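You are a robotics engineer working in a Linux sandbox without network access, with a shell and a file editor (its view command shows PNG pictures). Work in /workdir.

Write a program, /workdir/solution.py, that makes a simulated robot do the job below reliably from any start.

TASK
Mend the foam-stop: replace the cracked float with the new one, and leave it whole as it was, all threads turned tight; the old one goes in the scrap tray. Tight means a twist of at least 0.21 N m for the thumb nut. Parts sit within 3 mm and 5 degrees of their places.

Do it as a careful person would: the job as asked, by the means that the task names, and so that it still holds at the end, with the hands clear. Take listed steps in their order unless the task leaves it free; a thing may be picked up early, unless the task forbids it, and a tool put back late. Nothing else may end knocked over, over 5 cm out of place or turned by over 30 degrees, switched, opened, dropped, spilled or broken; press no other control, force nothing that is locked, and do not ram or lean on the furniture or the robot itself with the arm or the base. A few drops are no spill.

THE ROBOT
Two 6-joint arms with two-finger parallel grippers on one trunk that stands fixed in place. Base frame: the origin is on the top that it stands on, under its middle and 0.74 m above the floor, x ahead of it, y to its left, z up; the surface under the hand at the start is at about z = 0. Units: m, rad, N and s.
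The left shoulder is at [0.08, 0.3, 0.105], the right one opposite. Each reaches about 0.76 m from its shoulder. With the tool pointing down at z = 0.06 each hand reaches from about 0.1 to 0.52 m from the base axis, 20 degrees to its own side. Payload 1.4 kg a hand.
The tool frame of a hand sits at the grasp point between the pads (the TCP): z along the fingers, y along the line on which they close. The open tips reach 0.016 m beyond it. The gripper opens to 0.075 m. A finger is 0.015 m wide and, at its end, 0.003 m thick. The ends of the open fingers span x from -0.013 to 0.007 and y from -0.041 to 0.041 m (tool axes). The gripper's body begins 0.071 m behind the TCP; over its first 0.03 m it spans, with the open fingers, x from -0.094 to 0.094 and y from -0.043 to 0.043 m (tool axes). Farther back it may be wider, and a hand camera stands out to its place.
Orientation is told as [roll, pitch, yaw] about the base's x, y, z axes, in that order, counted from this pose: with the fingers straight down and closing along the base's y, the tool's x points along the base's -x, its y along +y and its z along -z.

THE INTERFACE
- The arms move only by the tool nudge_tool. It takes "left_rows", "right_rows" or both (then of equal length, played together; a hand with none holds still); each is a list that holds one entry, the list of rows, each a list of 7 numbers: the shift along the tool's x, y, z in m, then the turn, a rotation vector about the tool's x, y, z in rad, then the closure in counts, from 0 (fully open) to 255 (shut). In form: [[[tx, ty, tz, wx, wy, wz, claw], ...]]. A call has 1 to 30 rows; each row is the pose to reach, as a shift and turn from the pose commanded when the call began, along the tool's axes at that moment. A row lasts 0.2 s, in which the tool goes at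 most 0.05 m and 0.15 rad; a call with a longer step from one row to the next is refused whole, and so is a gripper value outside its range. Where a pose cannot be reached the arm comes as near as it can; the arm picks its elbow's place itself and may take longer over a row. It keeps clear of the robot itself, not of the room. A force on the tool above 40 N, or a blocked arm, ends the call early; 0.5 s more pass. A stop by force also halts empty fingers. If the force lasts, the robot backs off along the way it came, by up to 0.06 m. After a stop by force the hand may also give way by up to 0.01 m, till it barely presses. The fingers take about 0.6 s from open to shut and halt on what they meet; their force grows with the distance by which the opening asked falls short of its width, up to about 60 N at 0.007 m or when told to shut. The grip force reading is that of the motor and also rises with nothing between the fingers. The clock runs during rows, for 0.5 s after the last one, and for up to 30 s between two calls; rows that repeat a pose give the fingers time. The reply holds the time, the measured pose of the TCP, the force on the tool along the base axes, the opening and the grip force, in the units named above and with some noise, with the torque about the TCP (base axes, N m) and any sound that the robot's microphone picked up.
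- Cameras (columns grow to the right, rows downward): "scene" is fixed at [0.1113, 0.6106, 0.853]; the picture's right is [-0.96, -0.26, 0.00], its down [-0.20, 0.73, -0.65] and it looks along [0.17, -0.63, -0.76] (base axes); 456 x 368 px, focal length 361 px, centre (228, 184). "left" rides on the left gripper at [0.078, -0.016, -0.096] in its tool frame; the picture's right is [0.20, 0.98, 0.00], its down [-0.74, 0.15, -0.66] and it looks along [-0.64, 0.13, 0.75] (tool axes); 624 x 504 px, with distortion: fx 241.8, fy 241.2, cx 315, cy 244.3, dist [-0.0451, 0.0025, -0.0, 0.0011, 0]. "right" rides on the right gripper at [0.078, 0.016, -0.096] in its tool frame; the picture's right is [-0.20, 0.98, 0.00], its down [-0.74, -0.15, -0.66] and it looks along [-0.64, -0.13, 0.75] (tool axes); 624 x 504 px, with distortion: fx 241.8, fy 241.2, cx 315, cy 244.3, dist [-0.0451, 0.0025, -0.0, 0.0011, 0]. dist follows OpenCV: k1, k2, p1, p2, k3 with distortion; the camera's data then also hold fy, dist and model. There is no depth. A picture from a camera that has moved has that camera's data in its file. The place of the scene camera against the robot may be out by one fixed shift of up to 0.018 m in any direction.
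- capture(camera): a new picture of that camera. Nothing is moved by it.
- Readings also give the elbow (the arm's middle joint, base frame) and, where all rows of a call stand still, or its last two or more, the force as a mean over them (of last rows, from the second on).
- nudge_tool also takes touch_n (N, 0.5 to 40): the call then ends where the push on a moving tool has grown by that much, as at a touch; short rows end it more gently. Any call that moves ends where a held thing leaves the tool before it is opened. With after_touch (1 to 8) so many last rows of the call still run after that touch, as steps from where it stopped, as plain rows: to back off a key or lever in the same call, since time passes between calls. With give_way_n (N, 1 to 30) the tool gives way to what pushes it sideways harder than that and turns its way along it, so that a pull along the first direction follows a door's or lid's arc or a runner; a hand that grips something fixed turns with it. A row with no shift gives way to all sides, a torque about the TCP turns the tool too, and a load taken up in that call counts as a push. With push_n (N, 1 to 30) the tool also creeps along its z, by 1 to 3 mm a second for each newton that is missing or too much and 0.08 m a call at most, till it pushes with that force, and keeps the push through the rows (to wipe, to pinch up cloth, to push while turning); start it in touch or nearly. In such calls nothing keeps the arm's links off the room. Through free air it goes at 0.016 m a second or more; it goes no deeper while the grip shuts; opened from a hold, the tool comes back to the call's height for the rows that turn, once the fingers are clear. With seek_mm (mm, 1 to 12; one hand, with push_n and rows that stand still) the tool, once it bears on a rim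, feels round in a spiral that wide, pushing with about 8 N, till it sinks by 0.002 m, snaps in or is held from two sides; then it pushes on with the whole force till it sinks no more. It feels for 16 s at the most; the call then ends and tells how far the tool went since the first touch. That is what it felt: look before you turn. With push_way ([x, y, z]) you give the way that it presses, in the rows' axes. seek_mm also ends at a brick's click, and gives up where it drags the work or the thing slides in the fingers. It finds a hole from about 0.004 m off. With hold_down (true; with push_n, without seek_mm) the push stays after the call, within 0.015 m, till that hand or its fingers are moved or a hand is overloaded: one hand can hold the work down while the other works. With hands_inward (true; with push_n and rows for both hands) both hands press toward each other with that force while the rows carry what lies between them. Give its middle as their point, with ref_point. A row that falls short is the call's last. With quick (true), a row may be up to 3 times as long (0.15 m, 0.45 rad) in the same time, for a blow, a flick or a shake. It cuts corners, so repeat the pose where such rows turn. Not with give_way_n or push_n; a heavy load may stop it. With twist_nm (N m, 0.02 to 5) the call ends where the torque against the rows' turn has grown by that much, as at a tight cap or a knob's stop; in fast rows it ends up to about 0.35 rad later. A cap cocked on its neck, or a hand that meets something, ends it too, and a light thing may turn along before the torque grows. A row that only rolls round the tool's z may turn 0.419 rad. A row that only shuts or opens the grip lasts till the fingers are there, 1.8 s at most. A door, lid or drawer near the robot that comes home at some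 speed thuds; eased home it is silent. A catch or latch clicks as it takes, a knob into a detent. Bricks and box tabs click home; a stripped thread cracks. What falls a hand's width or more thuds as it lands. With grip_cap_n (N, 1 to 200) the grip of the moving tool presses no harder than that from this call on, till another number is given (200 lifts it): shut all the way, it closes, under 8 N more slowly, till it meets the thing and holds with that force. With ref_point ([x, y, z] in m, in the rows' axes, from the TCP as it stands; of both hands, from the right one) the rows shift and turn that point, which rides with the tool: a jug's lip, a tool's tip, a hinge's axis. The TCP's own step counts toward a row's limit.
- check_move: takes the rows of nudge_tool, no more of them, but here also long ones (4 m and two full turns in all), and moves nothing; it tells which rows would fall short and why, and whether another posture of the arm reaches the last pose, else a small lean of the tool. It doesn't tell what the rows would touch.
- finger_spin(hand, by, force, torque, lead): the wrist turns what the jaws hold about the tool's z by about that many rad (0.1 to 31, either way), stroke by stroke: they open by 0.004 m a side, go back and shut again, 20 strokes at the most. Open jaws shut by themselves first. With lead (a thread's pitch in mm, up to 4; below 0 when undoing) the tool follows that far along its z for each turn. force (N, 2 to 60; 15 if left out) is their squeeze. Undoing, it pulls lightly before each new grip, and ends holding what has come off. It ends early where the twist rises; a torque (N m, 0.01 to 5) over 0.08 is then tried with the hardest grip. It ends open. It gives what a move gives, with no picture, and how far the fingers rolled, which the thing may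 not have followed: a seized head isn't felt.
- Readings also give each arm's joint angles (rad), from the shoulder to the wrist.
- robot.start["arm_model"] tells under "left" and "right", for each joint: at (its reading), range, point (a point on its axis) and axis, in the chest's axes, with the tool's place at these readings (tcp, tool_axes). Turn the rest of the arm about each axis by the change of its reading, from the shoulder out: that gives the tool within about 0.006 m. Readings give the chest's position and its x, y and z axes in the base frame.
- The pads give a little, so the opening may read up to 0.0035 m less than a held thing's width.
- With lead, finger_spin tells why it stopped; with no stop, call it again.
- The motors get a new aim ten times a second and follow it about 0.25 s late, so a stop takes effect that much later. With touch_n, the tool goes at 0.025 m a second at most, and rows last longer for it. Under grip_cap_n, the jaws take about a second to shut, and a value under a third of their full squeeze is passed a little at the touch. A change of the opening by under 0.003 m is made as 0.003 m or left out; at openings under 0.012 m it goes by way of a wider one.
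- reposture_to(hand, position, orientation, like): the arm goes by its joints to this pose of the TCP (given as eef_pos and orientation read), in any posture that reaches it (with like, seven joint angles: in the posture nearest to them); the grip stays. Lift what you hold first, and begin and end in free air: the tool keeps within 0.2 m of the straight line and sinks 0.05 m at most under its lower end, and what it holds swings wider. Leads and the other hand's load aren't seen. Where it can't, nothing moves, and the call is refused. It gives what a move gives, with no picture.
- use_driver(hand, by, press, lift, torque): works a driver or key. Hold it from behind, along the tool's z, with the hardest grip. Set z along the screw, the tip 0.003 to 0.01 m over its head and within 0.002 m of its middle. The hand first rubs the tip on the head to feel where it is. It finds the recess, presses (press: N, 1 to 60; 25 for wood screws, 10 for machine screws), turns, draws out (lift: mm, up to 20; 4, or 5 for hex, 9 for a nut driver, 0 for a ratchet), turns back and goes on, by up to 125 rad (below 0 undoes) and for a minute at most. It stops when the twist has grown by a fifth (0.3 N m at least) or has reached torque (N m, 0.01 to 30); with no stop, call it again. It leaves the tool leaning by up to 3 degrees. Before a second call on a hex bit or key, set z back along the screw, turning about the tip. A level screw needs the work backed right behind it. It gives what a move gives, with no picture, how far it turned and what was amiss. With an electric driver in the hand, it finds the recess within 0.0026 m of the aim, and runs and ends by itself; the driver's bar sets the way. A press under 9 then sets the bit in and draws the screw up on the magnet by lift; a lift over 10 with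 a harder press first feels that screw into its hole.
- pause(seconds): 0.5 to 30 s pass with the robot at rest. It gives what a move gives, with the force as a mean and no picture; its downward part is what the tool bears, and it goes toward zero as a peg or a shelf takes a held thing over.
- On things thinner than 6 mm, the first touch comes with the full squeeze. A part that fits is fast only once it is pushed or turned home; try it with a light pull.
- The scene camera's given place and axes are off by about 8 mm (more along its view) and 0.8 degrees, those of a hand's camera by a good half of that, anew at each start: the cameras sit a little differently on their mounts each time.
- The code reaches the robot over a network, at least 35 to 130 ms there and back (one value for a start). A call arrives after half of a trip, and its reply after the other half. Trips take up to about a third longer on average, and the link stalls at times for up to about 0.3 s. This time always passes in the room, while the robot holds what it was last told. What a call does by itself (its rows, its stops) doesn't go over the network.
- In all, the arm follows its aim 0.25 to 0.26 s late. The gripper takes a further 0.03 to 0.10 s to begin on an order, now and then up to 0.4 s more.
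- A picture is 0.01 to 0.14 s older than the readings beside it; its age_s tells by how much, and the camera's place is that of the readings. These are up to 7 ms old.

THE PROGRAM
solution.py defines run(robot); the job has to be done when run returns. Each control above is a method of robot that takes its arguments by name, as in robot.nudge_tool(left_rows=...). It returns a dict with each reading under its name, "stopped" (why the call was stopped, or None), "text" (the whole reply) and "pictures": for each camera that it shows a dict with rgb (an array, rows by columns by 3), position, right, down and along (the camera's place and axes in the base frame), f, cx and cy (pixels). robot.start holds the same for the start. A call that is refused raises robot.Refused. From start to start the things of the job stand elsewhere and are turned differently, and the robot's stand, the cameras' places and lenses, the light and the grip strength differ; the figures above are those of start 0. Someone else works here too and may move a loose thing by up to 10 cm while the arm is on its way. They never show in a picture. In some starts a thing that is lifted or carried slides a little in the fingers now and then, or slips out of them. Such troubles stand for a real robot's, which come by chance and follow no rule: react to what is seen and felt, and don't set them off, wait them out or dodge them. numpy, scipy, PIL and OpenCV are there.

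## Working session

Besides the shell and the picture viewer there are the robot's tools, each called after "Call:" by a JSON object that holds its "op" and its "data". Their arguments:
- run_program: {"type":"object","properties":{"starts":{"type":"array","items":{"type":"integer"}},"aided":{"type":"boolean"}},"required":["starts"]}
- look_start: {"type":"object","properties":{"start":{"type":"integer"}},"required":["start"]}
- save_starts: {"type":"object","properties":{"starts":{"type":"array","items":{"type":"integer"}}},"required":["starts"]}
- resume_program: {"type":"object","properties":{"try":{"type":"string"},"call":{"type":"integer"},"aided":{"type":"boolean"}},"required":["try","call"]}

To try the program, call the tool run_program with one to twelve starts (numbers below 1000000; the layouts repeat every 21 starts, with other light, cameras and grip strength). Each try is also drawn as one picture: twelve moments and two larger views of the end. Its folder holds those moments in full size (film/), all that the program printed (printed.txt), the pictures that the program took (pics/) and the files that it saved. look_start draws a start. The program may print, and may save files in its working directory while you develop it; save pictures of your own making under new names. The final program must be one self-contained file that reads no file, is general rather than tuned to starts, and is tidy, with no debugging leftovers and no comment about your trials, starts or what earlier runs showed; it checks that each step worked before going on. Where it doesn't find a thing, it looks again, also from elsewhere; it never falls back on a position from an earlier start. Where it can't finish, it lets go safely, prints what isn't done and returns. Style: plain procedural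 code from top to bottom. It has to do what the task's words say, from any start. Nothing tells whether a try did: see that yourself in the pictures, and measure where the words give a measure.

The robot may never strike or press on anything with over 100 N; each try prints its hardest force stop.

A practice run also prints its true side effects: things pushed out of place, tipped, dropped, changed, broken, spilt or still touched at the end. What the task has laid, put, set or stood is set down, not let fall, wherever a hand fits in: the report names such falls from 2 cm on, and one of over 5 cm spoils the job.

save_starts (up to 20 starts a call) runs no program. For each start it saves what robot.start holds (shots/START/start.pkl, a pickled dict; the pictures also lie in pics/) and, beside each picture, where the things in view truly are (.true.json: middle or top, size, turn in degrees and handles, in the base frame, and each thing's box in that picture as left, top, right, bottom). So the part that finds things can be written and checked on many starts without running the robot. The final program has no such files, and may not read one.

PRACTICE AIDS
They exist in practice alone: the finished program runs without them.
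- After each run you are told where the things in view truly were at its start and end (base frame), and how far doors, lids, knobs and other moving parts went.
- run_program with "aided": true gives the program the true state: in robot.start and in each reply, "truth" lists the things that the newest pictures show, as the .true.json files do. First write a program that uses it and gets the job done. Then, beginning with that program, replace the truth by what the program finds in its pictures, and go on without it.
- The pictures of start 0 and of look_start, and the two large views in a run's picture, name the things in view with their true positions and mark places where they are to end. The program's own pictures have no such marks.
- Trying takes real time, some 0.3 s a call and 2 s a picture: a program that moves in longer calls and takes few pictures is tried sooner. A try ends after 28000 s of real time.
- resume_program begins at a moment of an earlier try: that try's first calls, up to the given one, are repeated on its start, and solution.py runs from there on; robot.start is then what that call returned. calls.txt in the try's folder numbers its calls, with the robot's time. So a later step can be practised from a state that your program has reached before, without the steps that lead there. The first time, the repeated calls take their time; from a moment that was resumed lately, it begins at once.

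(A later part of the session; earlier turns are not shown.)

```bash
cd /workdir/dev; cat p1_geom.py; cat p3_arm.py
```

```text
"""Mends the foam-stop: takes off the thumb nut, the cover and the chamber, sets the cracked float into the scrap
tray, puts the new float on, fits the chamber and the cover again and turns the thumb nut tight.

Known shapes are fitted to the hand cameras' pictures; that finds the things and calibrates the arms.
Poses are 4 x 4 matrices in the base frame. A heading is an angle about the upright, from straight ahead.
"""
from contextlib import suppress
from itertools import permutations, product
from types import SimpleNamespace

import cv2
import numpy as np

JOINTS = [0, 1, 3, 4, 5, 6]
DOWN = np.diag([-1.0, 1.0, -1.0])
UP = np.array([0.0, 0.0, 1.0])
DEG = np.pi / 180


# Geometry

def rot(w):
    return cv2.Rodrigues(np.asarray(w, float).reshape(3, 1))[0]


def rotvec(R):
    v = np.array([R[2, 1] - R[1, 2], R[0, 2] - R[2, 0], R[1, 0] - R[0, 1]]) / 2
    s, c = np.linalg.norm(v), (np.trace(R) - 1) / 2
    if s < 1e-6:
        return v if c > 0 else cv2.Rodrigues(np.ascontiguousarray(R))[0].ravel()
    return v / s * np.arctan2(s, c)


def frame(p=(0, 0, 0), R=None):
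    T = np.eye(4)
    T[:3, 3] = p
    if R is not None:
        T[:3, :3] = R
    return T


def inv(T):
    return frame(-T[:3, :3].T @ T[:3, 3], T[:3, :3].T)


def step(d):
    return frame(d[:3], rot(d[3:]))


def gap(A, B):
    """Shift and turn from pose A to pose B, along A's axes."""
    D = inv(A) @ B
    return np.r_[D[:3, 3], rotvec(D[:3, :3])]


def place(T, X):
    return np.asarray(X) @ T[:3, :3].T + T[:3, 3]


def unit(v):
    return v / np.linalg.norm(v)


def aim(p, heading, tilt, roll=0.0):
    """Tool pose at p with the fingers leaning from straight down by tilt toward heading."""
    return frame(p, rot([0, 0, heading]) @ rot([0, -tilt, 0]) @ DOWN @ rot([0, 0, roll]))


def chain(model, chest, q):
    """Tool pose, joint points and joint axes for six joint angles."""
    T, points, axes = frame(chest), [], []
    for j, angle in zip(JOINTS, q):
        a, p = unit(np.array(model["axis"][j])), np.array(model["point"][j])
        points.append(place(T, p))
        axes.append(T[:3, :3] @ a)
        R = rot(a * (angle - model["at"][j]))
        T = T @ frame(p - R @ p, R)
    u, _, vt = np.linalg.svd(np.array(model["tool_axes"]).T)
    return T @ frame(model["tcp"], u @ vt), np.array(points), np.array(axes)


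def read_pose(reply, hand):
    roll, pitch, yaw = reply[hand + "_orientation"]
    return frame(reply[hand + "_eef_pos"], rot([0, 0, yaw]) @ rot([0, pitch, 0]) @ rot([roll, 0, 0]) @ DOWN)


def camera_pose(pic):
    u, _, vt = np.linalg.svd(np.array([pic["right"], pic["down"], pic["along"]]).T)
    return frame(pic["position"], u @ vt)


def to_pixels(pic, P):
    """Pixels of points given in the camera's frame."""
    z = np.maximum(P[..., 2], 1e-3)
    x, y = P[..., 0] / z, P[..., 1] / z
    k1, k2, p1, p2, k3 = pic.get("dist", np.zeros(5))
    r2 = np.minimum(x * x + y * y, 4.0)
    k = 1 + r2 * (k1 + r2 * (k2 + r2 * k3))
    u = x * k + 2 * p1 * x * y + p2 * (r2 + 2 * x * x)
    v = y * k + p1 * (r2 + 2 * y * y) + 2 * p2 * x * y
    return np.stack([pic["f"] * u + pic["cx"], pic.get("fy", pic["f"]) * v + pic["cy"]], -1)


def to_rays(pic, uv):
    K = np.array([[pic["f"], 0, pic["cx"]], [0, pic.get("fy", pic["f"]), pic["cy"]], [0, 0, 1.0]])
    xy = cv2.undistortPoints(np.array(uv, float).reshape(-1, 1, 2), K, np.array(pic.get("dist", np.zeros(5)), float))
    return np.c_[xy[:, 0], np.ones(len(xy))]


def lathe(*profile, n=48):
    """Corner points of a solid of revolution; the profile is (radius, height) in mm."""
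    a = np.arange(n) * 2 * np.pi / n
    return np.concatenate([np.c_[r * np.cos(a), r * np.sin(a), np.full(n, z)] for r, z in profile]) / 1000


def box(x, y, z):
    return np.array([[a, b, c] for a in x for b in y for c in z]) / 1000
from p2_vis import *
# ---- cut


# Calibrating and moving the arms

# Shapes of the foam-stop, with the origin on its axis at the table top.
PLATE = box([-50, 50], [-70, 70], [3.2, 3.3])
BARBS = box([-6, 6], [-62, 62], [16, 30])
BODY = lathe((31, 3.3), (31, 40.5), (29, 42))
TUBE = lathe((26.5, 42), (26.5, 132))
LID = lathe((28, 132), (28, 146), (25.8, 148))
KNOB = lathe((16, 156), (16, 168))
WHOLE = [(PLATE, "steel"), (BARBS, None), (BODY, "blue"), (TUBE, None), (LID, "blue"), (KNOB, None)]

# What is unknown of an arm: joint zeros, camera shift and turn, sag of three joints, place of its foot.
ARM_DOUBT = np.r_[np.array([0.55, 0.55, 0.65, 2, 2, 2]) * DEG, [0.0035] * 3, [0.4 * DEG] * 3,
                  np.array([0.06, 0.1, 0.2]) * DEG, [0.0025] * 3]
USUAL_SAG = np.array([0.05, 0.08, 0.15]) * DEG
PLAY = np.array([0.13, 0.04, 0.04, 0.04, 0.04, 0.04]) * DEG
SLOT = {"right": slice(3, 21), "left": slice(21, 39)}


class GiveUp(Exception):
    pass


def new_job(robot):
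    """All that the program knows. fix holds the errors of the foam-stop's place and of both arms."""
    doubt = np.r_[0.03, 0.03, 0.1, ARM_DOUBT, ARM_DOUBT]
    job = SimpleNamespace(robot=robot, reply=robot.start, model=robot.start["arm_model"],
                          chest=np.array(robot.start["chest position"]), lever={}, claw={"left": 0, "right": 0},
                          fix=0 * doubt, doubt=doubt, cov=np.diag(doubt ** 2), sightings=[], views=[],
                          unit=np.eye(4), held={"left": None, "right": None}, parts=new_parts(), busy="right",
                          tray=None, gripped=0.0, fell=None, unseen=None, undone=0.0, failed=[],
                          votes=np.zeros(CELLS.shape[:2]), walls=np.zeros((0, 4)))
    for hand in SLOT:
        T, points, axes = chain(job.model[hand], job.chest, joints(job, hand))
        job.lever[hand] = np.cross(axes, T[:3, 3] - points).T
    return job


def joints(job, hand):
    return np.array(job.reply[hand + "_joint angles"])[JOINTS]


def posture(job, hand, q):
    """Joint points, joint axes, the rough load on each joint and the joints' levers in the first posture."""
    T, points, axes = chain(job.model[hand], job.chest, q)
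    weights = [(1, (points[1] + points[2]) / 2, 14), (2, (points[2] + points[3]) / 2, 10), (3, points[4], 4),
               (4, points[5], 3), (5, 0.7 * points[5] + 0.3 * T[:3, 3], 7)]
    load = [sum(np.cross(c - points[j], -w * UP) @ axes[j] for k, c, w in weights if k >= j) for j in (1, 2, 3)]
    return points, axes, np.array(load), job.lever[hand]


def bend(stance, turns):
    T = np.eye(4)
    for p, a, turn in zip(stance[0], stance[1], turns):
        R = rot(a * turn)
        T = T @ frame(p - R @ p, R)
    return T


def correction(stance, fix):
    """Takes a pose as read to the true one."""
    turns = fix[:6].copy()
    turns[1:4] += (USUAL_SAG + fix[12:15]) * stance[2]
    return frame(fix[15:18] - stance[3] @ fix[:6]) @ bend(stance, turns)


def tool(job, hand):
    return correction(posture(job, hand, joints(job, hand)), job.fix[SLOT[hand]]) @ read_pose(job.reply, hand)


def mount(shot, fix):
    return frame(fix[6:9]) @ shot["mount"] @ frame(R=rot(fix[9:12]))


def unit_pose(job, fix=None):
    fix = job.fix if fix is None else fix
    return frame([fix[0], fix[1], 0]) @ job.unit @ frame(R=rot([0, 0, fix[2]]))


def camera(job, shot, fix=None):
    own = (job.fix if fix is None else fix)[SLOT[shot["hand"]]]
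    return correction(shot["stance"], own) @ shot["read"] @ mount(shot, own)


def predict(job, shot, what, fix):
    """Where the foam-stop or the hand's own tool should lie in the camera's frame."""
    if what == "tool":
        return inv(mount(shot, fix[SLOT[shot["hand"]]]))
    return inv(camera(job, shot, fix)) @ unit_pose(job, fix)


def slope(job, shot, what):
    T, J = predict(job, shot, what, job.fix), np.zeros((6, len(job.fix)))
    own = np.arange(len(job.fix))[SLOT[shot["hand"]]]
    for k in own[6:12] if what == "tool" else np.r_[0, 1, 2, own]:
        fix = job.fix.copy()
        fix[k] += 1e-5
        J[:, k] = gap(T, predict(job, shot, what, fix)) / 1e-5
    return T, J


def play_cov(job, shot, what):
    """Scatter from picture to picture that no calibration removes."""
    cov = np.diag([1.5e-4] * 3 + [0.001] * 3) ** 2
    if what == "tool":
        return cov
    U = unit_pose(job)
    J = np.array([gap(U, bend(shot["stance"], d) @ U) for d in np.eye(6) * 1e-4]).T / 1e-4
    return cov + J @ np.diag(PLAY ** 2) @ J.T


def calibrate(job):
    """Fits both arms' errors and the foam-stop's place to all sightings so far."""
    for _ in range(2):
        H = np.diag(job.doubt ** -2.0)
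        b = -job.fix / job.doubt ** 2
        for shot, what, seen, weight in job.sightings:
            T, J = slope(job, shot, what)
            miss = gap(T, seen)
            weight = weight / (1 + miss @ weight @ miss / 40) if shot.get("known") else weight
            H += J.T @ weight @ J
            b += J.T @ weight @ miss
        job.fix = job.fix + np.linalg.solve(H, b)
    for sighting in job.sightings:
        sighting[0]["known"] = True
    job.cov = np.linalg.inv(H)


def finger_shapes(opening):
    o = opening * 500
    tips = [np.r_[box([-8.5, 5.4], [s * (o + 0.7), s * (o + 2.9)], [15.9]),
                  box([-13.5, 6.5], [s * (o - 0.6), s * (o + 7.7)], [-8])] for s in (1, -1)]
    roots = [np.r_[box([-13.5, 6.5], [s * (o - 0.6), s * (o + 7.7)], [-8]),
                   box([-24, 18], [s * (o - 1), s * (o + 32)], [-70])] for s in (1, -1)]
    return tips, roots + [box([-30, 25], [-60, 60], [-110, -70])]


def look(job, hand):
    pic = job.robot.capture(camera=hand)["pictures"][hand]
    read = read_pose(job.reply, hand)
    view = make_view(pic)
    view["shot"] = {"hand": hand, "read": read, "mount": inv(read) @ camera_pose(pic),
                    "stance": posture(job, hand, joints(job, hand))}
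    view["opening"] = job.reply[hand + "_opening"]
    job.views = job.views[-9:] + [view]
    return refresh(job, view)


def refresh(job, view):
    """Puts the present calibration into a view: the camera's true pose and the pixels that the hand hides."""
    view["camera"] = camera(job, view["shot"])
    view["tool"] = predict(job, view["shot"], "tool", job.fix)
    view["hidden"] = np.zeros(view["rgb"].shape[:2], np.uint8)
    for X in sum(finger_shapes(view["opening"]), []):
        paint(view["pic"], view["tool"], X, view["hidden"], 2)
    return view


def sight(job, view, what, shapes, least=80, start=None):
    """Fits the foam-stop or the fingertips in a view and, where the fit is good, calibrates with it."""
    shot = view["shot"]
    T, J = slope(job, shot, what)
    noise = play_cov(job, shot, what)
    cov = J @ job.cov @ J.T + noise
    pixels = 2 * view["pic"]["f"] * np.sqrt(np.trace(cov[:3, :3])) / np.linalg.norm(T[:3, 3])
    seek = 0 if pixels < 6 or start is not None else 2 * int(min(pixels, 12 if what == "tool" else 40) / 2)
    fit = fit_pose(view, shapes, T, 2 * cov, seek, start)
    dbg(view, fit, what)
    if fit["count"] < least or fit["share"] < 0.55:
        return None
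    own = np.linalg.inv(fit["info"] + np.eye(6) * 100)
    job.sightings.append((shot, what, fit["T"] @ step(own @ fit["pull"]), np.linalg.inv(3 * own + noise)))
    calibrate(job)
    refresh(job, view)
    return fit


def sight_fingers(job, view):
    tips, hidden = finger_shapes(view["opening"])[0], np.zeros_like(view["hidden"])
    for X in tips:
        paint(view["pic"], view["tool"], np.r_[X[4:], X[4:] + [0, 0, 0.002], X[4:] * [1, 1, 5]], hidden, 3)
    fit = sight(job, dict(view, hidden=hidden), "tool", [(X, "dark") for X in tips], least=30)
    refresh(job, view)
    return fit


def solve_joints(job, hand, T, q=None):
    """Joint angles that come nearest to a pose as read, and how far they stay from it."""
    model = job.model[hand]
    low, high = np.array(model["range"])[JOINTS].T
    q = joints(job, hand) if q is None else q
    for _ in range(30):
        now, points, axes = chain(model, job.chest, q)
        miss = np.r_[T[:3, 3] - now[:3, 3], 0.2 * rotvec(T[:3, :3] @ now[:3, :3].T)]
        if np.linalg.norm(miss) < 2e-5:
            break
        J = np.r_[np.cross(axes, now[:3, 3] - points).T, 0.2 * axes.T]
        d = J.T @ np.linalg.solve(J @ J.T + 1e-5 * np.eye(6), miss)
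        q = np.clip(q + d * min(1, 0.4 / np.abs(d).max()), low + 0.004, high - 0.004)
    return q, np.linalg.norm(miss)


def as_read(job, hand, T, q=None):
    """The reading at which the tool truly has pose T, its joint angles and its shortfall."""
    read = T
    for _ in range(3):
        q, short = solve_joints(job, hand, read, q)
        read = inv(correction(posture(job, hand, q), job.fix[SLOT[hand]])) @ T
    return read, q, short


def reachable(job, hand, T):
    return as_read(job, hand, T)[2] < 3e-4


def send(job, hand, rows, **options):
    job.reply = job.robot.nudge_tool(**{hand + "_rows": [rows]}, **options)
    job.claw[hand] = rows[-1][6]
    return job.reply["stopped"]


def swung(job, hand, angle):
    """A turn about the upright through the arm's foot."""
    foot, R = foot_of(job, hand), rot([0, 0, angle])
    return frame(foot - R @ foot, R)


def path(job, hand, start, goal, pace):
    """Poses from one pose to another, at most pace apart, that swing round the arm's foot."""
    swing = heading_to(job, hand, goal[:3, 3]) - heading_to(job, hand, start[:3, 3])
    d = gap(start, swung(job, hand, -swing) @ goal)
    length = max(np.linalg.norm(gap(start, goal)[:3]), abs(swing) * reach_of(job, hand, start[:3, 3]))
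    n = int(np.ceil(max(1, length / pace, (np.linalg.norm(d[3:]) + abs(swing)) / 0.12)))
    return [swung(job, hand, swing * k / n) @ start @ step(d * k / n) for k in range(1, n + 1)]


def rows_to(job, hand, poses, claw=None):
    read, q, rows = read_pose(job.reply, hand), None, []
    for T in poses:
        T, q, _ = as_read(job, hand, T, q)
        rows.append([*map(float, gap(read, T)), job.claw[hand] if claw is None else claw])
    return rows


def move(job, hand, goal, pace=0.03, claw=None, **options):
    """Goes to a true pose; pace is the length of a row. Returns why it stopped."""
    for _ in range(6):
        poses = path(job, hand, tool(job, hand), goal, pace)
        stopped = send(job, hand, rows_to(job, hand, poses[:28], claw), **options)
        if stopped or len(poses) <= 28:
            break
    return stopped


def settle(job, hand, goal, tolerance=0.0007, tries=4, **options):
    """Goes to a pose and trims what the joints' friction leaves over."""
    for _ in range(tries):
        stopped = move(job, hand, goal, **options)
        d = gap(tool(job, hand), goal)
        if stopped or (np.linalg.norm(d[:3]) < tolerance and np.linalg.norm(d[3:]) < tolerance * 12):
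            return stopped
    return None


def set_claw(job, hand, claw, **options):
    send(job, hand, [[0, 0, 0, 0, 0, 0, claw]], **options)
    return job.reply[hand + "_opening"]


def open_to(job, hand, opening):
    """Opens the fingers and waits till they are there."""
    for _ in range(4):
        if set_claw(job, hand, claw_for(opening)) > min(opening, 0.075) - 0.004:
            return
    raise GiveUp("the %s hand doesn't open" % hand)


def claw_for(opening):
    return int(np.clip(round(255 * (1 - opening / 0.075)), 0, 255))


def foot_of(job, hand):
    return (np.array(job.model[hand]["point"][0]) + job.chest) * [1, 1, 0]


def reach_of(job, hand, p):
    return np.linalg.norm((np.asarray(p) - foot_of(job, hand))[..., :2], axis=-1)


def heading_to(job, hand, p):
    foot = foot_of(job, hand)
    return np.arctan2(p[1] - foot[1], p[0] - foot[0])


def facing(job, hand, p, tilt, back=0.0, roll=0.0):
    """Tool pose that leans away from the arm's foot and stays back from p toward that foot."""
    h = heading_to(job, hand, p)
    return aim(np.asarray(p) + rot([0, 0, h]) @ [-back, 0, 0], h, tilt, roll)
```

```bash
cd /workdir/dev; cat p4_parts.py
```

```text
from p3_arm import *
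# ---- cut


# Finding the parts

ROD_TOP = 0.162
COVER_TOP = 0.148
FARTHEST = 0.66
TRAY = np.concatenate([lathe((7, 0), (9, 30), n=16) + [x, y, 0] for x in (-0.056, 0.056) for y in (-0.041, 0.041)])
TRAY_RIM = np.r_[box(range(-60, 61, 10), [-49, 49], [30]), box([-64, 64], range(-45, 46, 10), [30])]
CELLS = np.dstack(np.meshgrid(np.arange(0.2, 0.7, 0.01), np.arange(-0.65, 0.3, 0.01), 0.0, indexing="ij"))

# The top faces that are plain, unlike the undersides: from and to which radius, and how much their light may vary.
PLAIN_TOPS = {"thumb nut": (6, 13, 0.28), "cover": (14, 23, 0.09)}


def new_parts():
    """The loose parts, each with its origin under its middle; sizes in mm. tips are the angles from upright at
    which it can rest, seat is its height on the foam-stop, grips the heights on it at which the pads take it
    (the first when it is upright), tilt the usual lean of the hand, width the opening that holds it and
    aside the heading of the right arm at which it is put down."""
    def part(name, colour, profiles, marks, tips, seat, grips, tilt, width, aside):
        solids, (radius, height) = [lathe(*profile) for profile in profiles], np.max(sum(profiles, []), 0) / 1000
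        shapes = [(X, colour) for X in solids if colour] + [(lathe((r, z), n=96), kind) for r, z, kind in marks]
        return SimpleNamespace(name=name, colour=colour, solid=np.concatenate(solids), shapes=shapes, radius=radius,
                               height=height, tips=np.array(tips) * DEG, seat=seat / 1000, grips=np.array(grips) / 1000,
                               tilt=tilt * DEG, width=width / 1000, aside=aside * DEG, pose=None,
                               mounted=name != "new float")
    barrel = [[(12.5, 0), (16.5, 5), (16.5, 35), (12.5, 40)]]
    bores = [(4.5, 0, "bore"), (4.5, 40, "bore")]
    return [part("thumb nut", "dark", [[(8.9, 0), (8.9, 6)], [(8.9, 6), (15.7, 8), (15.7, 19), (15, 20)]],
                 [(3.2, 0, "bore"), (3.2, 20, "bore")], [0, 180, 90, 52], 154, (15.5, 13, 11, 9), 9, 31, -58),
            part("cover", "blue", [[(21, 0), (28, 7), (28, 21), (25.8, 23)]], [(3.5, 0, "bore"), (3.5, 23, "bore")],
                 [0, 180, 90], 125, (16.5, 13, 10, 8), 15, 55.2, -32),
            part("chamber", None, [[(26.5, 0), (26.5, 90)]], [(26.7, 12, "white"), (26.7, 78, "white")],
                 [0, 90], 42, (75, 60), 25, 51.8, -5),
            part("old float", "ochre", barrel, bores, [0, 90], 50, (29, 25), 45, 32.2, -5),
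            part("new float", "red", barrel, bores, [0, 90], 50, (31, 25), 30, 32, -5)]


def resting(part, p, heading=0.0, tip=0.0):
    """Pose of a part that rests on the surface with its middle over p, tipped toward the heading."""
    R = rot([0, 0, heading]) @ rot([0, tip, 0])
    return frame(p - R[:, 2] * [1, 1, 0] * part.height / 2 - (part.solid @ R[2]).min() * UP, R)


def lie_of(part, P):
    """The place, heading and tip of the resting pose that is nearest to pose P."""
    tip = part.tips[np.argmin(np.abs(part.tips - np.arccos(np.clip(P[2, 2], -1, 1))))]
    return place(P, UP * part.height / 2) * [1, 1, 0], np.arctan2(P[1, 2], P[0, 2]), tip


def spot_of(part):
    return lie_of(part, part.pose)[0]


def is_level(tip):
    """Whether a part that is tipped so rests on one of its ends."""
    return abs(np.sin(tip)) < 0.1


def lies(part, turns):
    """Headings and tips in which a part may rest, with so many headings to a half turn."""
    half = np.arange(turns) * np.pi / turns
    whole = half if len(part.tips) == 2 else np.r_[half, half + np.pi]
    return [(heading, tip) for tip in part.tips for heading in ([0.0] if is_level(tip) else whole)]


def unit_shapes(job):
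    """The foam-stop as it now stands."""
    nut, cover, chamber = job.parts[:3]
    return WHOLE[:3 + chamber.mounted + cover.mounted + nut.mounted]


def unit_guesses(job, view):
    """Poses of the foam-stop, in the camera's frame, that put its lid and its body on two blue patches."""
    patches = [(unit(to_rays(view["pic"], middle(hull))[0]), area) for hull, area in blobs(view, "blue", 150)[:10]]
    axes = view["camera"][:3, :3].T
    for (lid, lid_area), (body, body_area) in permutations(patches, 2):
        across, guesses = unit(np.cross(lid, body)), []
        if abs(across @ axes[:, 2]) > 0.2:
            continue
        for lean in np.arange(-6, 7, 2) * DEG:
            up = rot(across * lean) @ unit(axes[:, 2] - across * (across @ axes[:, 2]))
            far = np.linalg.lstsq(np.c_[lid, -body], 0.117 * up, rcond=None)[0]
            x = unit(np.cross(axes[:, 1], up))
            T = frame(far[0] * lid - 0.14 * up, np.c_[x, np.cross(up, x), up])
            W = view["camera"] @ T
            if far.min() > 0.05 and abs(W[2, 3]) < 0.04 and reach_of(job, "right", W[:3, 3]) < 0.45:
                if 0.5 < lid_area / (seen_area(view, W, LID) + 1) < 2 and body_area > 0.3 * seen_area(view, W, BODY):
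                    guesses.append(T)
        if guesses:
            yield max(guesses, key=lambda T: best_shift(view, T, WHOLE[2:], 8)[1])


def guess_unit(job, view):
    """The foam-stop's pose in the picture of a hand that isn't calibrated yet, or None."""
    plate, fits = [WHOLE[0]] + [(X, None) for X, _ in WHOLE[1:]], []
    for T in unit_guesses(job, view):
        T = fit_pose(view, WHOLE[2:], T, [0.02, 0.02, 0.02, 0.05, 0.05, 0.01], 8)["T"]
        turned = [T @ frame(R=rot([0, 0, a])) for a in np.arange(-90, 90, 6) * DEG]
        for T in sorted(turned, key=lambda T: -best_shift(view, T, plate, 6)[1])[:3]:
            fits.append(fit_pose(view, WHOLE, T, [0.02, 0.02, 0.02, 0.05, 0.05, 0.08], 6))
    fits = [f for f in fits if f["share"] > 0.6 and f["count"] >= 100]
    dbg(view, max(fits, key=lambda f: f["count"]) if fits else {}, "guess unit")
    return max(fits, key=lambda f: f["count"])["T"] if fits else None


def see_unit(job, view):
    """The foam-stop's pose as this very picture shows it, or else as it is known."""
    held = job.held[view["shot"]["hand"]]
    if held:
        paint(view["pic"], view["tool"] @ held[1], held[0].solid, view["hidden"], 4)
    fit = sight(job, view, "unit", unit_shapes(job), least=60)
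    refresh(job, view)
    return view["camera"] @ fit["T"] if fit else unit_pose(job)


def see_held(job, hand, view):
    """Fits the held part in the hand's picture and notes how it lies in the fingers; it may have slid or turned."""
    part, _, taken = job.held[hand]
    P, fits = view["tool"] @ taken, []
    for slid, turn in product((0, 0.006, 0.012, 0.018, 0.024), (0.015, 0.08)):
        fit = fit_pose(view, part.shapes, P @ frame(-slid * UP), [0.003, 0.0005, 0.004, 0.01, turn, 1e-4], 16)
        fits.append((fit, 0.1 * (turn > 0.05) + 0.04 * (slid > 0) + min(0.1, 4000 * gap(P, fit["T"])[0] ** 2)))
    most = max(fit["count"] for fit, _ in fits) + 1
    fit = max(fits, key=lambda f: (f[0]["share"] + f[0]["count"] / most) / 2 - f[1])[0]
    dbg(view, fit, "held " + part.name)
    log("     in hand", gap(P, fit["T"]) * [1e3, 1e3, 1e3, 57.3, 57.3, 57.3], round(fit["share"], 2), fit["count"])
    if fit["share"] > 0.45 and fit["count"] >= 25:
        job.held[hand] = (part, inv(view["tool"]) @ fit["T"], taken)


def off_plate(job, P):
    """How far places on the table are from the foam-stop's plate."""
    return np.linalg.norm(np.maximum(np.abs(place(inv(unit_pose(job)), P)) - PLATE.max(0), 0)[..., :2], axis=-1)


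def table_view(job, view):
    """The view with the foam-stop and whatever the hand holds marked as hidden, and its plate as table."""
    hidden, held = refresh(job, view)["hidden"].copy(), job.held[view["shot"]["hand"]]
    U = inv(view["camera"]) @ unit_pose(job)
    for X, _ in WHOLE[1:]:
        paint(view["pic"], U, X, hidden, 3)
    if held:
        paint(view["pic"], view["tool"] @ held[1], held[0].solid, hidden, 8)
    wood = paint(view["pic"], U, PLATE, view["maps"]["wood"].copy(), 2)
    return dict(view, hidden=hidden, maps=dict(view["maps"], wood=wood))


def map_walls(job, view):
    """Notes where most pictures show the table covered by something large and pale, such as the leaflet,
    and takes that for a wall which leans away from the robot."""
    uv = pixels_of(view, CELLS)
    seen, tan = in_sight(table_view(job, view), uv) & (off_plate(job, CELLS) > 0.01), sample(view["maps"]["tan"], uv)
    if seen.any():
        job.votes = job.votes + seen * np.where(tan < 0.62 * np.percentile(tan[seen], 80), 1.0, -2.0)
    wall = cv2.morphologyEx(np.uint8(job.votes > 0), cv2.MORPH_CLOSE, np.ones((5, 5), np.uint8))
    wall = cv2.morphologyEx(wall, cv2.MORPH_OPEN, np.ones((7, 7), np.uint8)) > 0
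    tops = np.minimum(0.0275 * np.cumsum(wall, 0), 0.27)
    job.walls = np.dstack([CELLS[..., :2], np.full(wall.shape, 0.01), tops])[:, ::2][wall[:, ::2]]


def is_bare(job, view, p, radius):
    """Whether the table shows nothing but its own colour round p, as far as it is in sight."""
    view, grid = table_view(job, view), np.linspace(-1, 1, 21)
    uv = pixels_of(view, p + radius * np.array([[x, y, 0] for x in grid for y in grid if x * x + y * y <= 1]))
    log("     bare", p * 1000, in_sight(view, uv).mean(), mean_of(view, "wood", uv), mean_of(view, "red", uv), mean_of(view, "ochre", uv))
    return in_sight(view, uv).mean() < 0.2 or mean_of(view, "wood", uv) > 0.95 and mean_of(view, "red", uv) < 0.3


def mean_of(view, colour, uv):
    uv = uv[in_sight(view, uv)]
    return sample(view["maps"][colour], uv[None]).mean() if len(uv) else 0.0


def within(uv):
    """Pixels that lie inside an outline."""
    return np.concatenate([uv + k * (uv.mean(0) - uv) for k in (0.2, 0.4, 0.6)])


def bore_score(view, T, part):
    """Above 0 where the picture has a dark spot at the bore that faces the camera, below 0 where it has none."""
    for X, kind in part.shapes:
        if kind == "bore" and facing_eye(T, X) > 0.3:
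            inner, outer = (mean_of(view, "light", to_pixels(view["pic"], place(T, X * [k, k, 1]))) for k in (0.4, 1.7))
            return np.clip(outer - inner, -0.1, 0.4) - 0.12 if inner else 0.0
    return 0.0


def unevenness(view, T, part):
    """Above 0 where the picture shows a step on what should be the part's plain top."""
    inner, outer, most = PLAIN_TOPS[part.name]
    rings = lathe(*[(r, part.height * 1000) for r in np.linspace(inner, outer, 10)], n=24)
    uv = to_pixels(view["pic"], place(T, rings)).reshape(10, 24, 2)
    spans = np.ptp(sample(view["maps"]["light"], uv), axis=0)[in_sight(view, uv).all(0)]
    most *= max(1.0, np.linalg.norm(T[:3, 3]) / 0.2)
    return np.clip(np.median(spans) / most - 1, 0, 1.5) if len(spans) else 0.0


def far_from(view, p):
    return np.linalg.norm(view["camera"][:3, 3] - p)


def fit_resting(view, part, P, seek):
    """Fits a part that rests near pose P. Returns how well it fits (0: not at all) and its pose."""
    tip = lie_of(part, P)[2]
    doubt = [0.008, 0.008, 0.001] + ([0.01, 0.01, 1e-4] if is_level(tip) else [0.03, 0.03, 0.25])
    for reach in (seek, 0):
        axes = np.kron(np.eye(2), P[:3, :3].T)
        fit = fit_pose(view, part.shapes, inv(view["camera"]) @ P, axes @ np.diag(doubt) ** 2 @ axes.T, reach)
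        F = view["camera"] @ fit["T"]
        P = resting(part, *lie_of(part, F))
        if fit["share"] < 0.25 or is_level(tip):
            break
    off = place(F, UP * part.height / 2) - place(P, UP * part.height / 2)
    FITS.append((fit, tip, off))
    _, uv, n = outline(view["pic"], fit["T"], part.solid)
    if fit["count"] < 22 or abs(off[2]) > 0.007 or in_picture(view, uv).mean() < 0.8:
        return 0.0, None
    inside = within(uv)
    scores = np.array([np.sqrt(len(line)) * (line.mean() - 0.4) for line in fit["lines"]])
    if part.colour:
        scores = np.sqrt(fit["count"] / fit["share"]) * (fit["share"] - 0.4) + 6 * bore_score(view, fit["T"], part)
        scores -= 4 * unevenness(view, fit["T"], part) if tip == 0 and part.name in PLAIN_TOPS else 0
        right = fit["share"] > 0.52 and mean_of(view, part.colour, inside) > (0.72 if part.colour == "dark" else 0.15)
    elif is_level(tip) and np.linalg.norm(fit["T"][:3, 3]) < 0.4:
        right, scores = mean_of(view, "dark", inside) < 0.55 and scores.max() > 2, np.maximum(scores, 0)
    else:
        right = mean_of(view, "dark", inside) < 0.55 and scores.min() > 0.3 and scores.sum() > 2.5
    if not right or mean_of(view, "wood", uv + 5 * n) < 0.4:
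        return 0.0, None
    return scores.sum() - 0.3 * (len(part.tips) > 2 and not is_level(tip)), P


def blob_guesses(job, view, part):
    """Resting poses that put the part on a patch of its colour."""
    done = []
    for hull, area in sum((blobs(view, part.colour, 70, level) for level in (0.55, 0.3, 0.8)), []):
        p = at_height(view, middle(hull), part.height / 2)[0] * [1, 1, 0]
        if reach_of(job, view["shot"]["hand"], p) > FARTHEST or any(np.linalg.norm(p - o) < 0.005 for o in done):
            continue
        if not 0.45 < area / (seen_area(view, resting(part, p), part.solid) + 1) < 1.6:
            continue
        done.append(p)
        scored = []
        for heading, tip in lies(part, 6):
            z = place(resting(part, p, heading, tip), part.solid)[:, 2].mean()
            P = resting(part, at_height(view, middle(hull), z)[0] * [1, 1, 0], heading, tip)
            scored.append((best_shift(view, inv(view["camera"]) @ P, part.shapes[:-2], 4)[1], tip, P))
        for tip in part.tips:
            yield from [s[2] for s in sorted(scored, key=lambda s: -s[0]) if s[1] == tip][:3]


def ring_guesses(job, view, part):
    """Resting poses in which the chamber's white rings lie on thin bright lines."""
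    white, foot = view["maps"]["white"], foot_of(job, view["shot"]["hand"])
    lines = np.clip(cv2.morphologyEx(white, cv2.MORPH_TOPHAT, np.ones((7, 7), np.uint8)) - 0.15, 0, 0.4)
    lines = cv2.GaussianBlur(cv2.dilate(lines * (view["hidden"] == 0), np.ones((3, 3), np.uint8)), (0, 0), 1.5)
    grid = np.arange(-FARTHEST, FARTHEST, 0.004)
    spots = foot + np.dstack(np.meshgrid(grid, grid, 0.0)).reshape(-1, 3)
    uv = pixels_of(view, spots + 0.03 * UP)
    busy = sample(cv2.blur(lines, (41, 41)), uv.reshape(len(grid), -1, 2)).ravel()
    spots = spots[in_sight(view, uv) & (reach_of(job, view["shot"]["hand"], spots) < FARTHEST) & (busy > 0.002)][:30000]
    rings, found = lathe(*[(26.7, z) for z in (12, 78, 4, 22, 68, 86)], n=14), []
    for heading, tip in lies(part, 14) if len(spots) else []:
        uv = pixels_of(view, spots[:, None] + place(resting(part, np.zeros(3), heading, tip), rings))
        seen = (sample(lines, uv) * in_sight(view, uv)).reshape(len(spots), 6, -1).mean(2)
        score = seen[:, :2].mean(1) + (seen[:, :2].min(1) if tip else seen[:, 1]) - 2 * seen[:, 2:].mean(1)
        for _ in range(3 if tip else 6):
            found.append((score.max(), tip, resting(part, spots[np.argmax(score)], heading, tip)))
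            score[np.linalg.norm(spots - spots[np.argmax(score)], axis=1) < 0.02] = 0
    found.sort(key=lambda f: -f[0])
    return [P for k, (score, tip, P) in enumerate(found) if score > 0.03 and (k < 10 or not tip)]


def spot_part(job, view, part):
    """The pose in which a picture shows a part resting on the table, or None."""
    view = table_view(job, view)
    if part.colour == "red" and job.tray is not None:
        paint(view["pic"], inv(view["camera"]) @ job.tray, TRAY, view["hidden"], 6)
    elif part.colour == "ochre" and job.tray is not None:
        view["maps"]["ochre"] = np.maximum(view["maps"]["ochre"], tray_contents(job, view))
    FITS.clear()
    guesses = (blob_guesses if part.colour else ring_guesses)(job, view, part)
    fits = [fit_resting(view, part, P, 6 if far_from(view, P[:3, 3]) > 0.22 else 10) for P in guesses]
    if part.pose is not None:
        score, P = fit_resting(view, part, part.pose, 14)
        fits.append((score + 0.5 * (P is not None), P))
    dbg(view, max([f[0] for f in FITS], key=lambda f: f["share"] * np.sqrt(f["count"]), default={}), part.name)
    return max([(1.7 if part.colour == "dark" else 0.5, None)] + fits, key=lambda f: f[0])[1]


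def spot_on_cover(job, view, nut):
    """The place on the cover at which a picture shows the thumb nut beside the rod, or None."""
    top = place(unit_pose(job), COVER_TOP * UP)
    guesses = [inv(view["camera"]) @ resting(nut, top + rot(angle * UP) @ [0.017, 0, 0], *lie)
               for angle in np.arange(0, 360, 30) * DEG for lie in lies(nut, 3)]
    T = max(guesses, key=lambda T: best_shift(view, T, nut.shapes[:-2], 6)[1])
    fit = fit_pose(view, nut.shapes, T, [0.003] * 3 + [0.1] * 3, 6)
    dbg(view, fit, "on cover")
    off = lie_of(nut, view["camera"] @ fit["T"])[0] - top * [1, 1, 0]
    inside = within(outline(view["pic"], fit["T"], nut.solid)[1])
    log("  on cover", off * 1000, mean_of(view, "dark", inside), mean_of(view, "blue", inside))
    there = mean_of(view, "dark", inside) > 0.7 and mean_of(view, "blue", inside) < 0.5
    return top + off if there and np.linalg.norm(off) > 0.007 else None


def tray_contents(job, view):
    """A map that is high where something brownish lies within the tray's red."""
    inner = TRAY[TRAY[:, 2] > 0.01] * [0.93, 0.91, 1]
    mask = paint(view["pic"], inv(view["camera"]) @ job.tray, inner, np.zeros_like(view["hidden"]))
    return mask * (1 - view["maps"]["red"]) * (view["maps"]["tan"] > 0.5) * (view["hidden"] == 0)


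def lies_in_tray(job, view, part):
    """Whether a picture shows something of the part's size and colour in the tray."""
    area = cv2.morphologyEx(np.uint8(tray_contents(job, view) > 0.5), cv2.MORPH_OPEN, np.ones((5, 5), np.uint8)).sum()
    log("  in tray", area, seen_area(view, job.tray, part.solid))
    return area > 0.25 * seen_area(view, job.tray, part.solid)


def spot_tray(job, view):
    """The scrap tray's pose as a picture shows it, or None."""
    view = table_view(job, view)
    for hull, area in blobs(view, "red", 800):
        centre, _, angle = cv2.minAreaRect(at_height(view, hull, 0.02)[:, :2].astype(np.float32))
        p = np.r_[centre, 0]
        if reach_of(job, "left", p) > 0.6 or not 0.4 < area / (seen_area(view, frame(p), TRAY) + 1) < 1.6:
            continue
        fits = [fit_pose(view, [(TRAY, "red")], inv(view["camera"]) @ frame(p, rot([0, 0, (angle + a) * DEG])),
                         [0.02, 0.02, 0.003, 0.02, 0.02, 0.3], 12) for a in (0, 90, 30, 60, 120, 150)]
        fit = max(fits, key=lambda f: f["count"])
        dbg(view, fit, "tray")
        if fit["share"] > 0.5 and fit["count"] >= 40:
            return view["camera"] @ fit["T"]
    return None
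```

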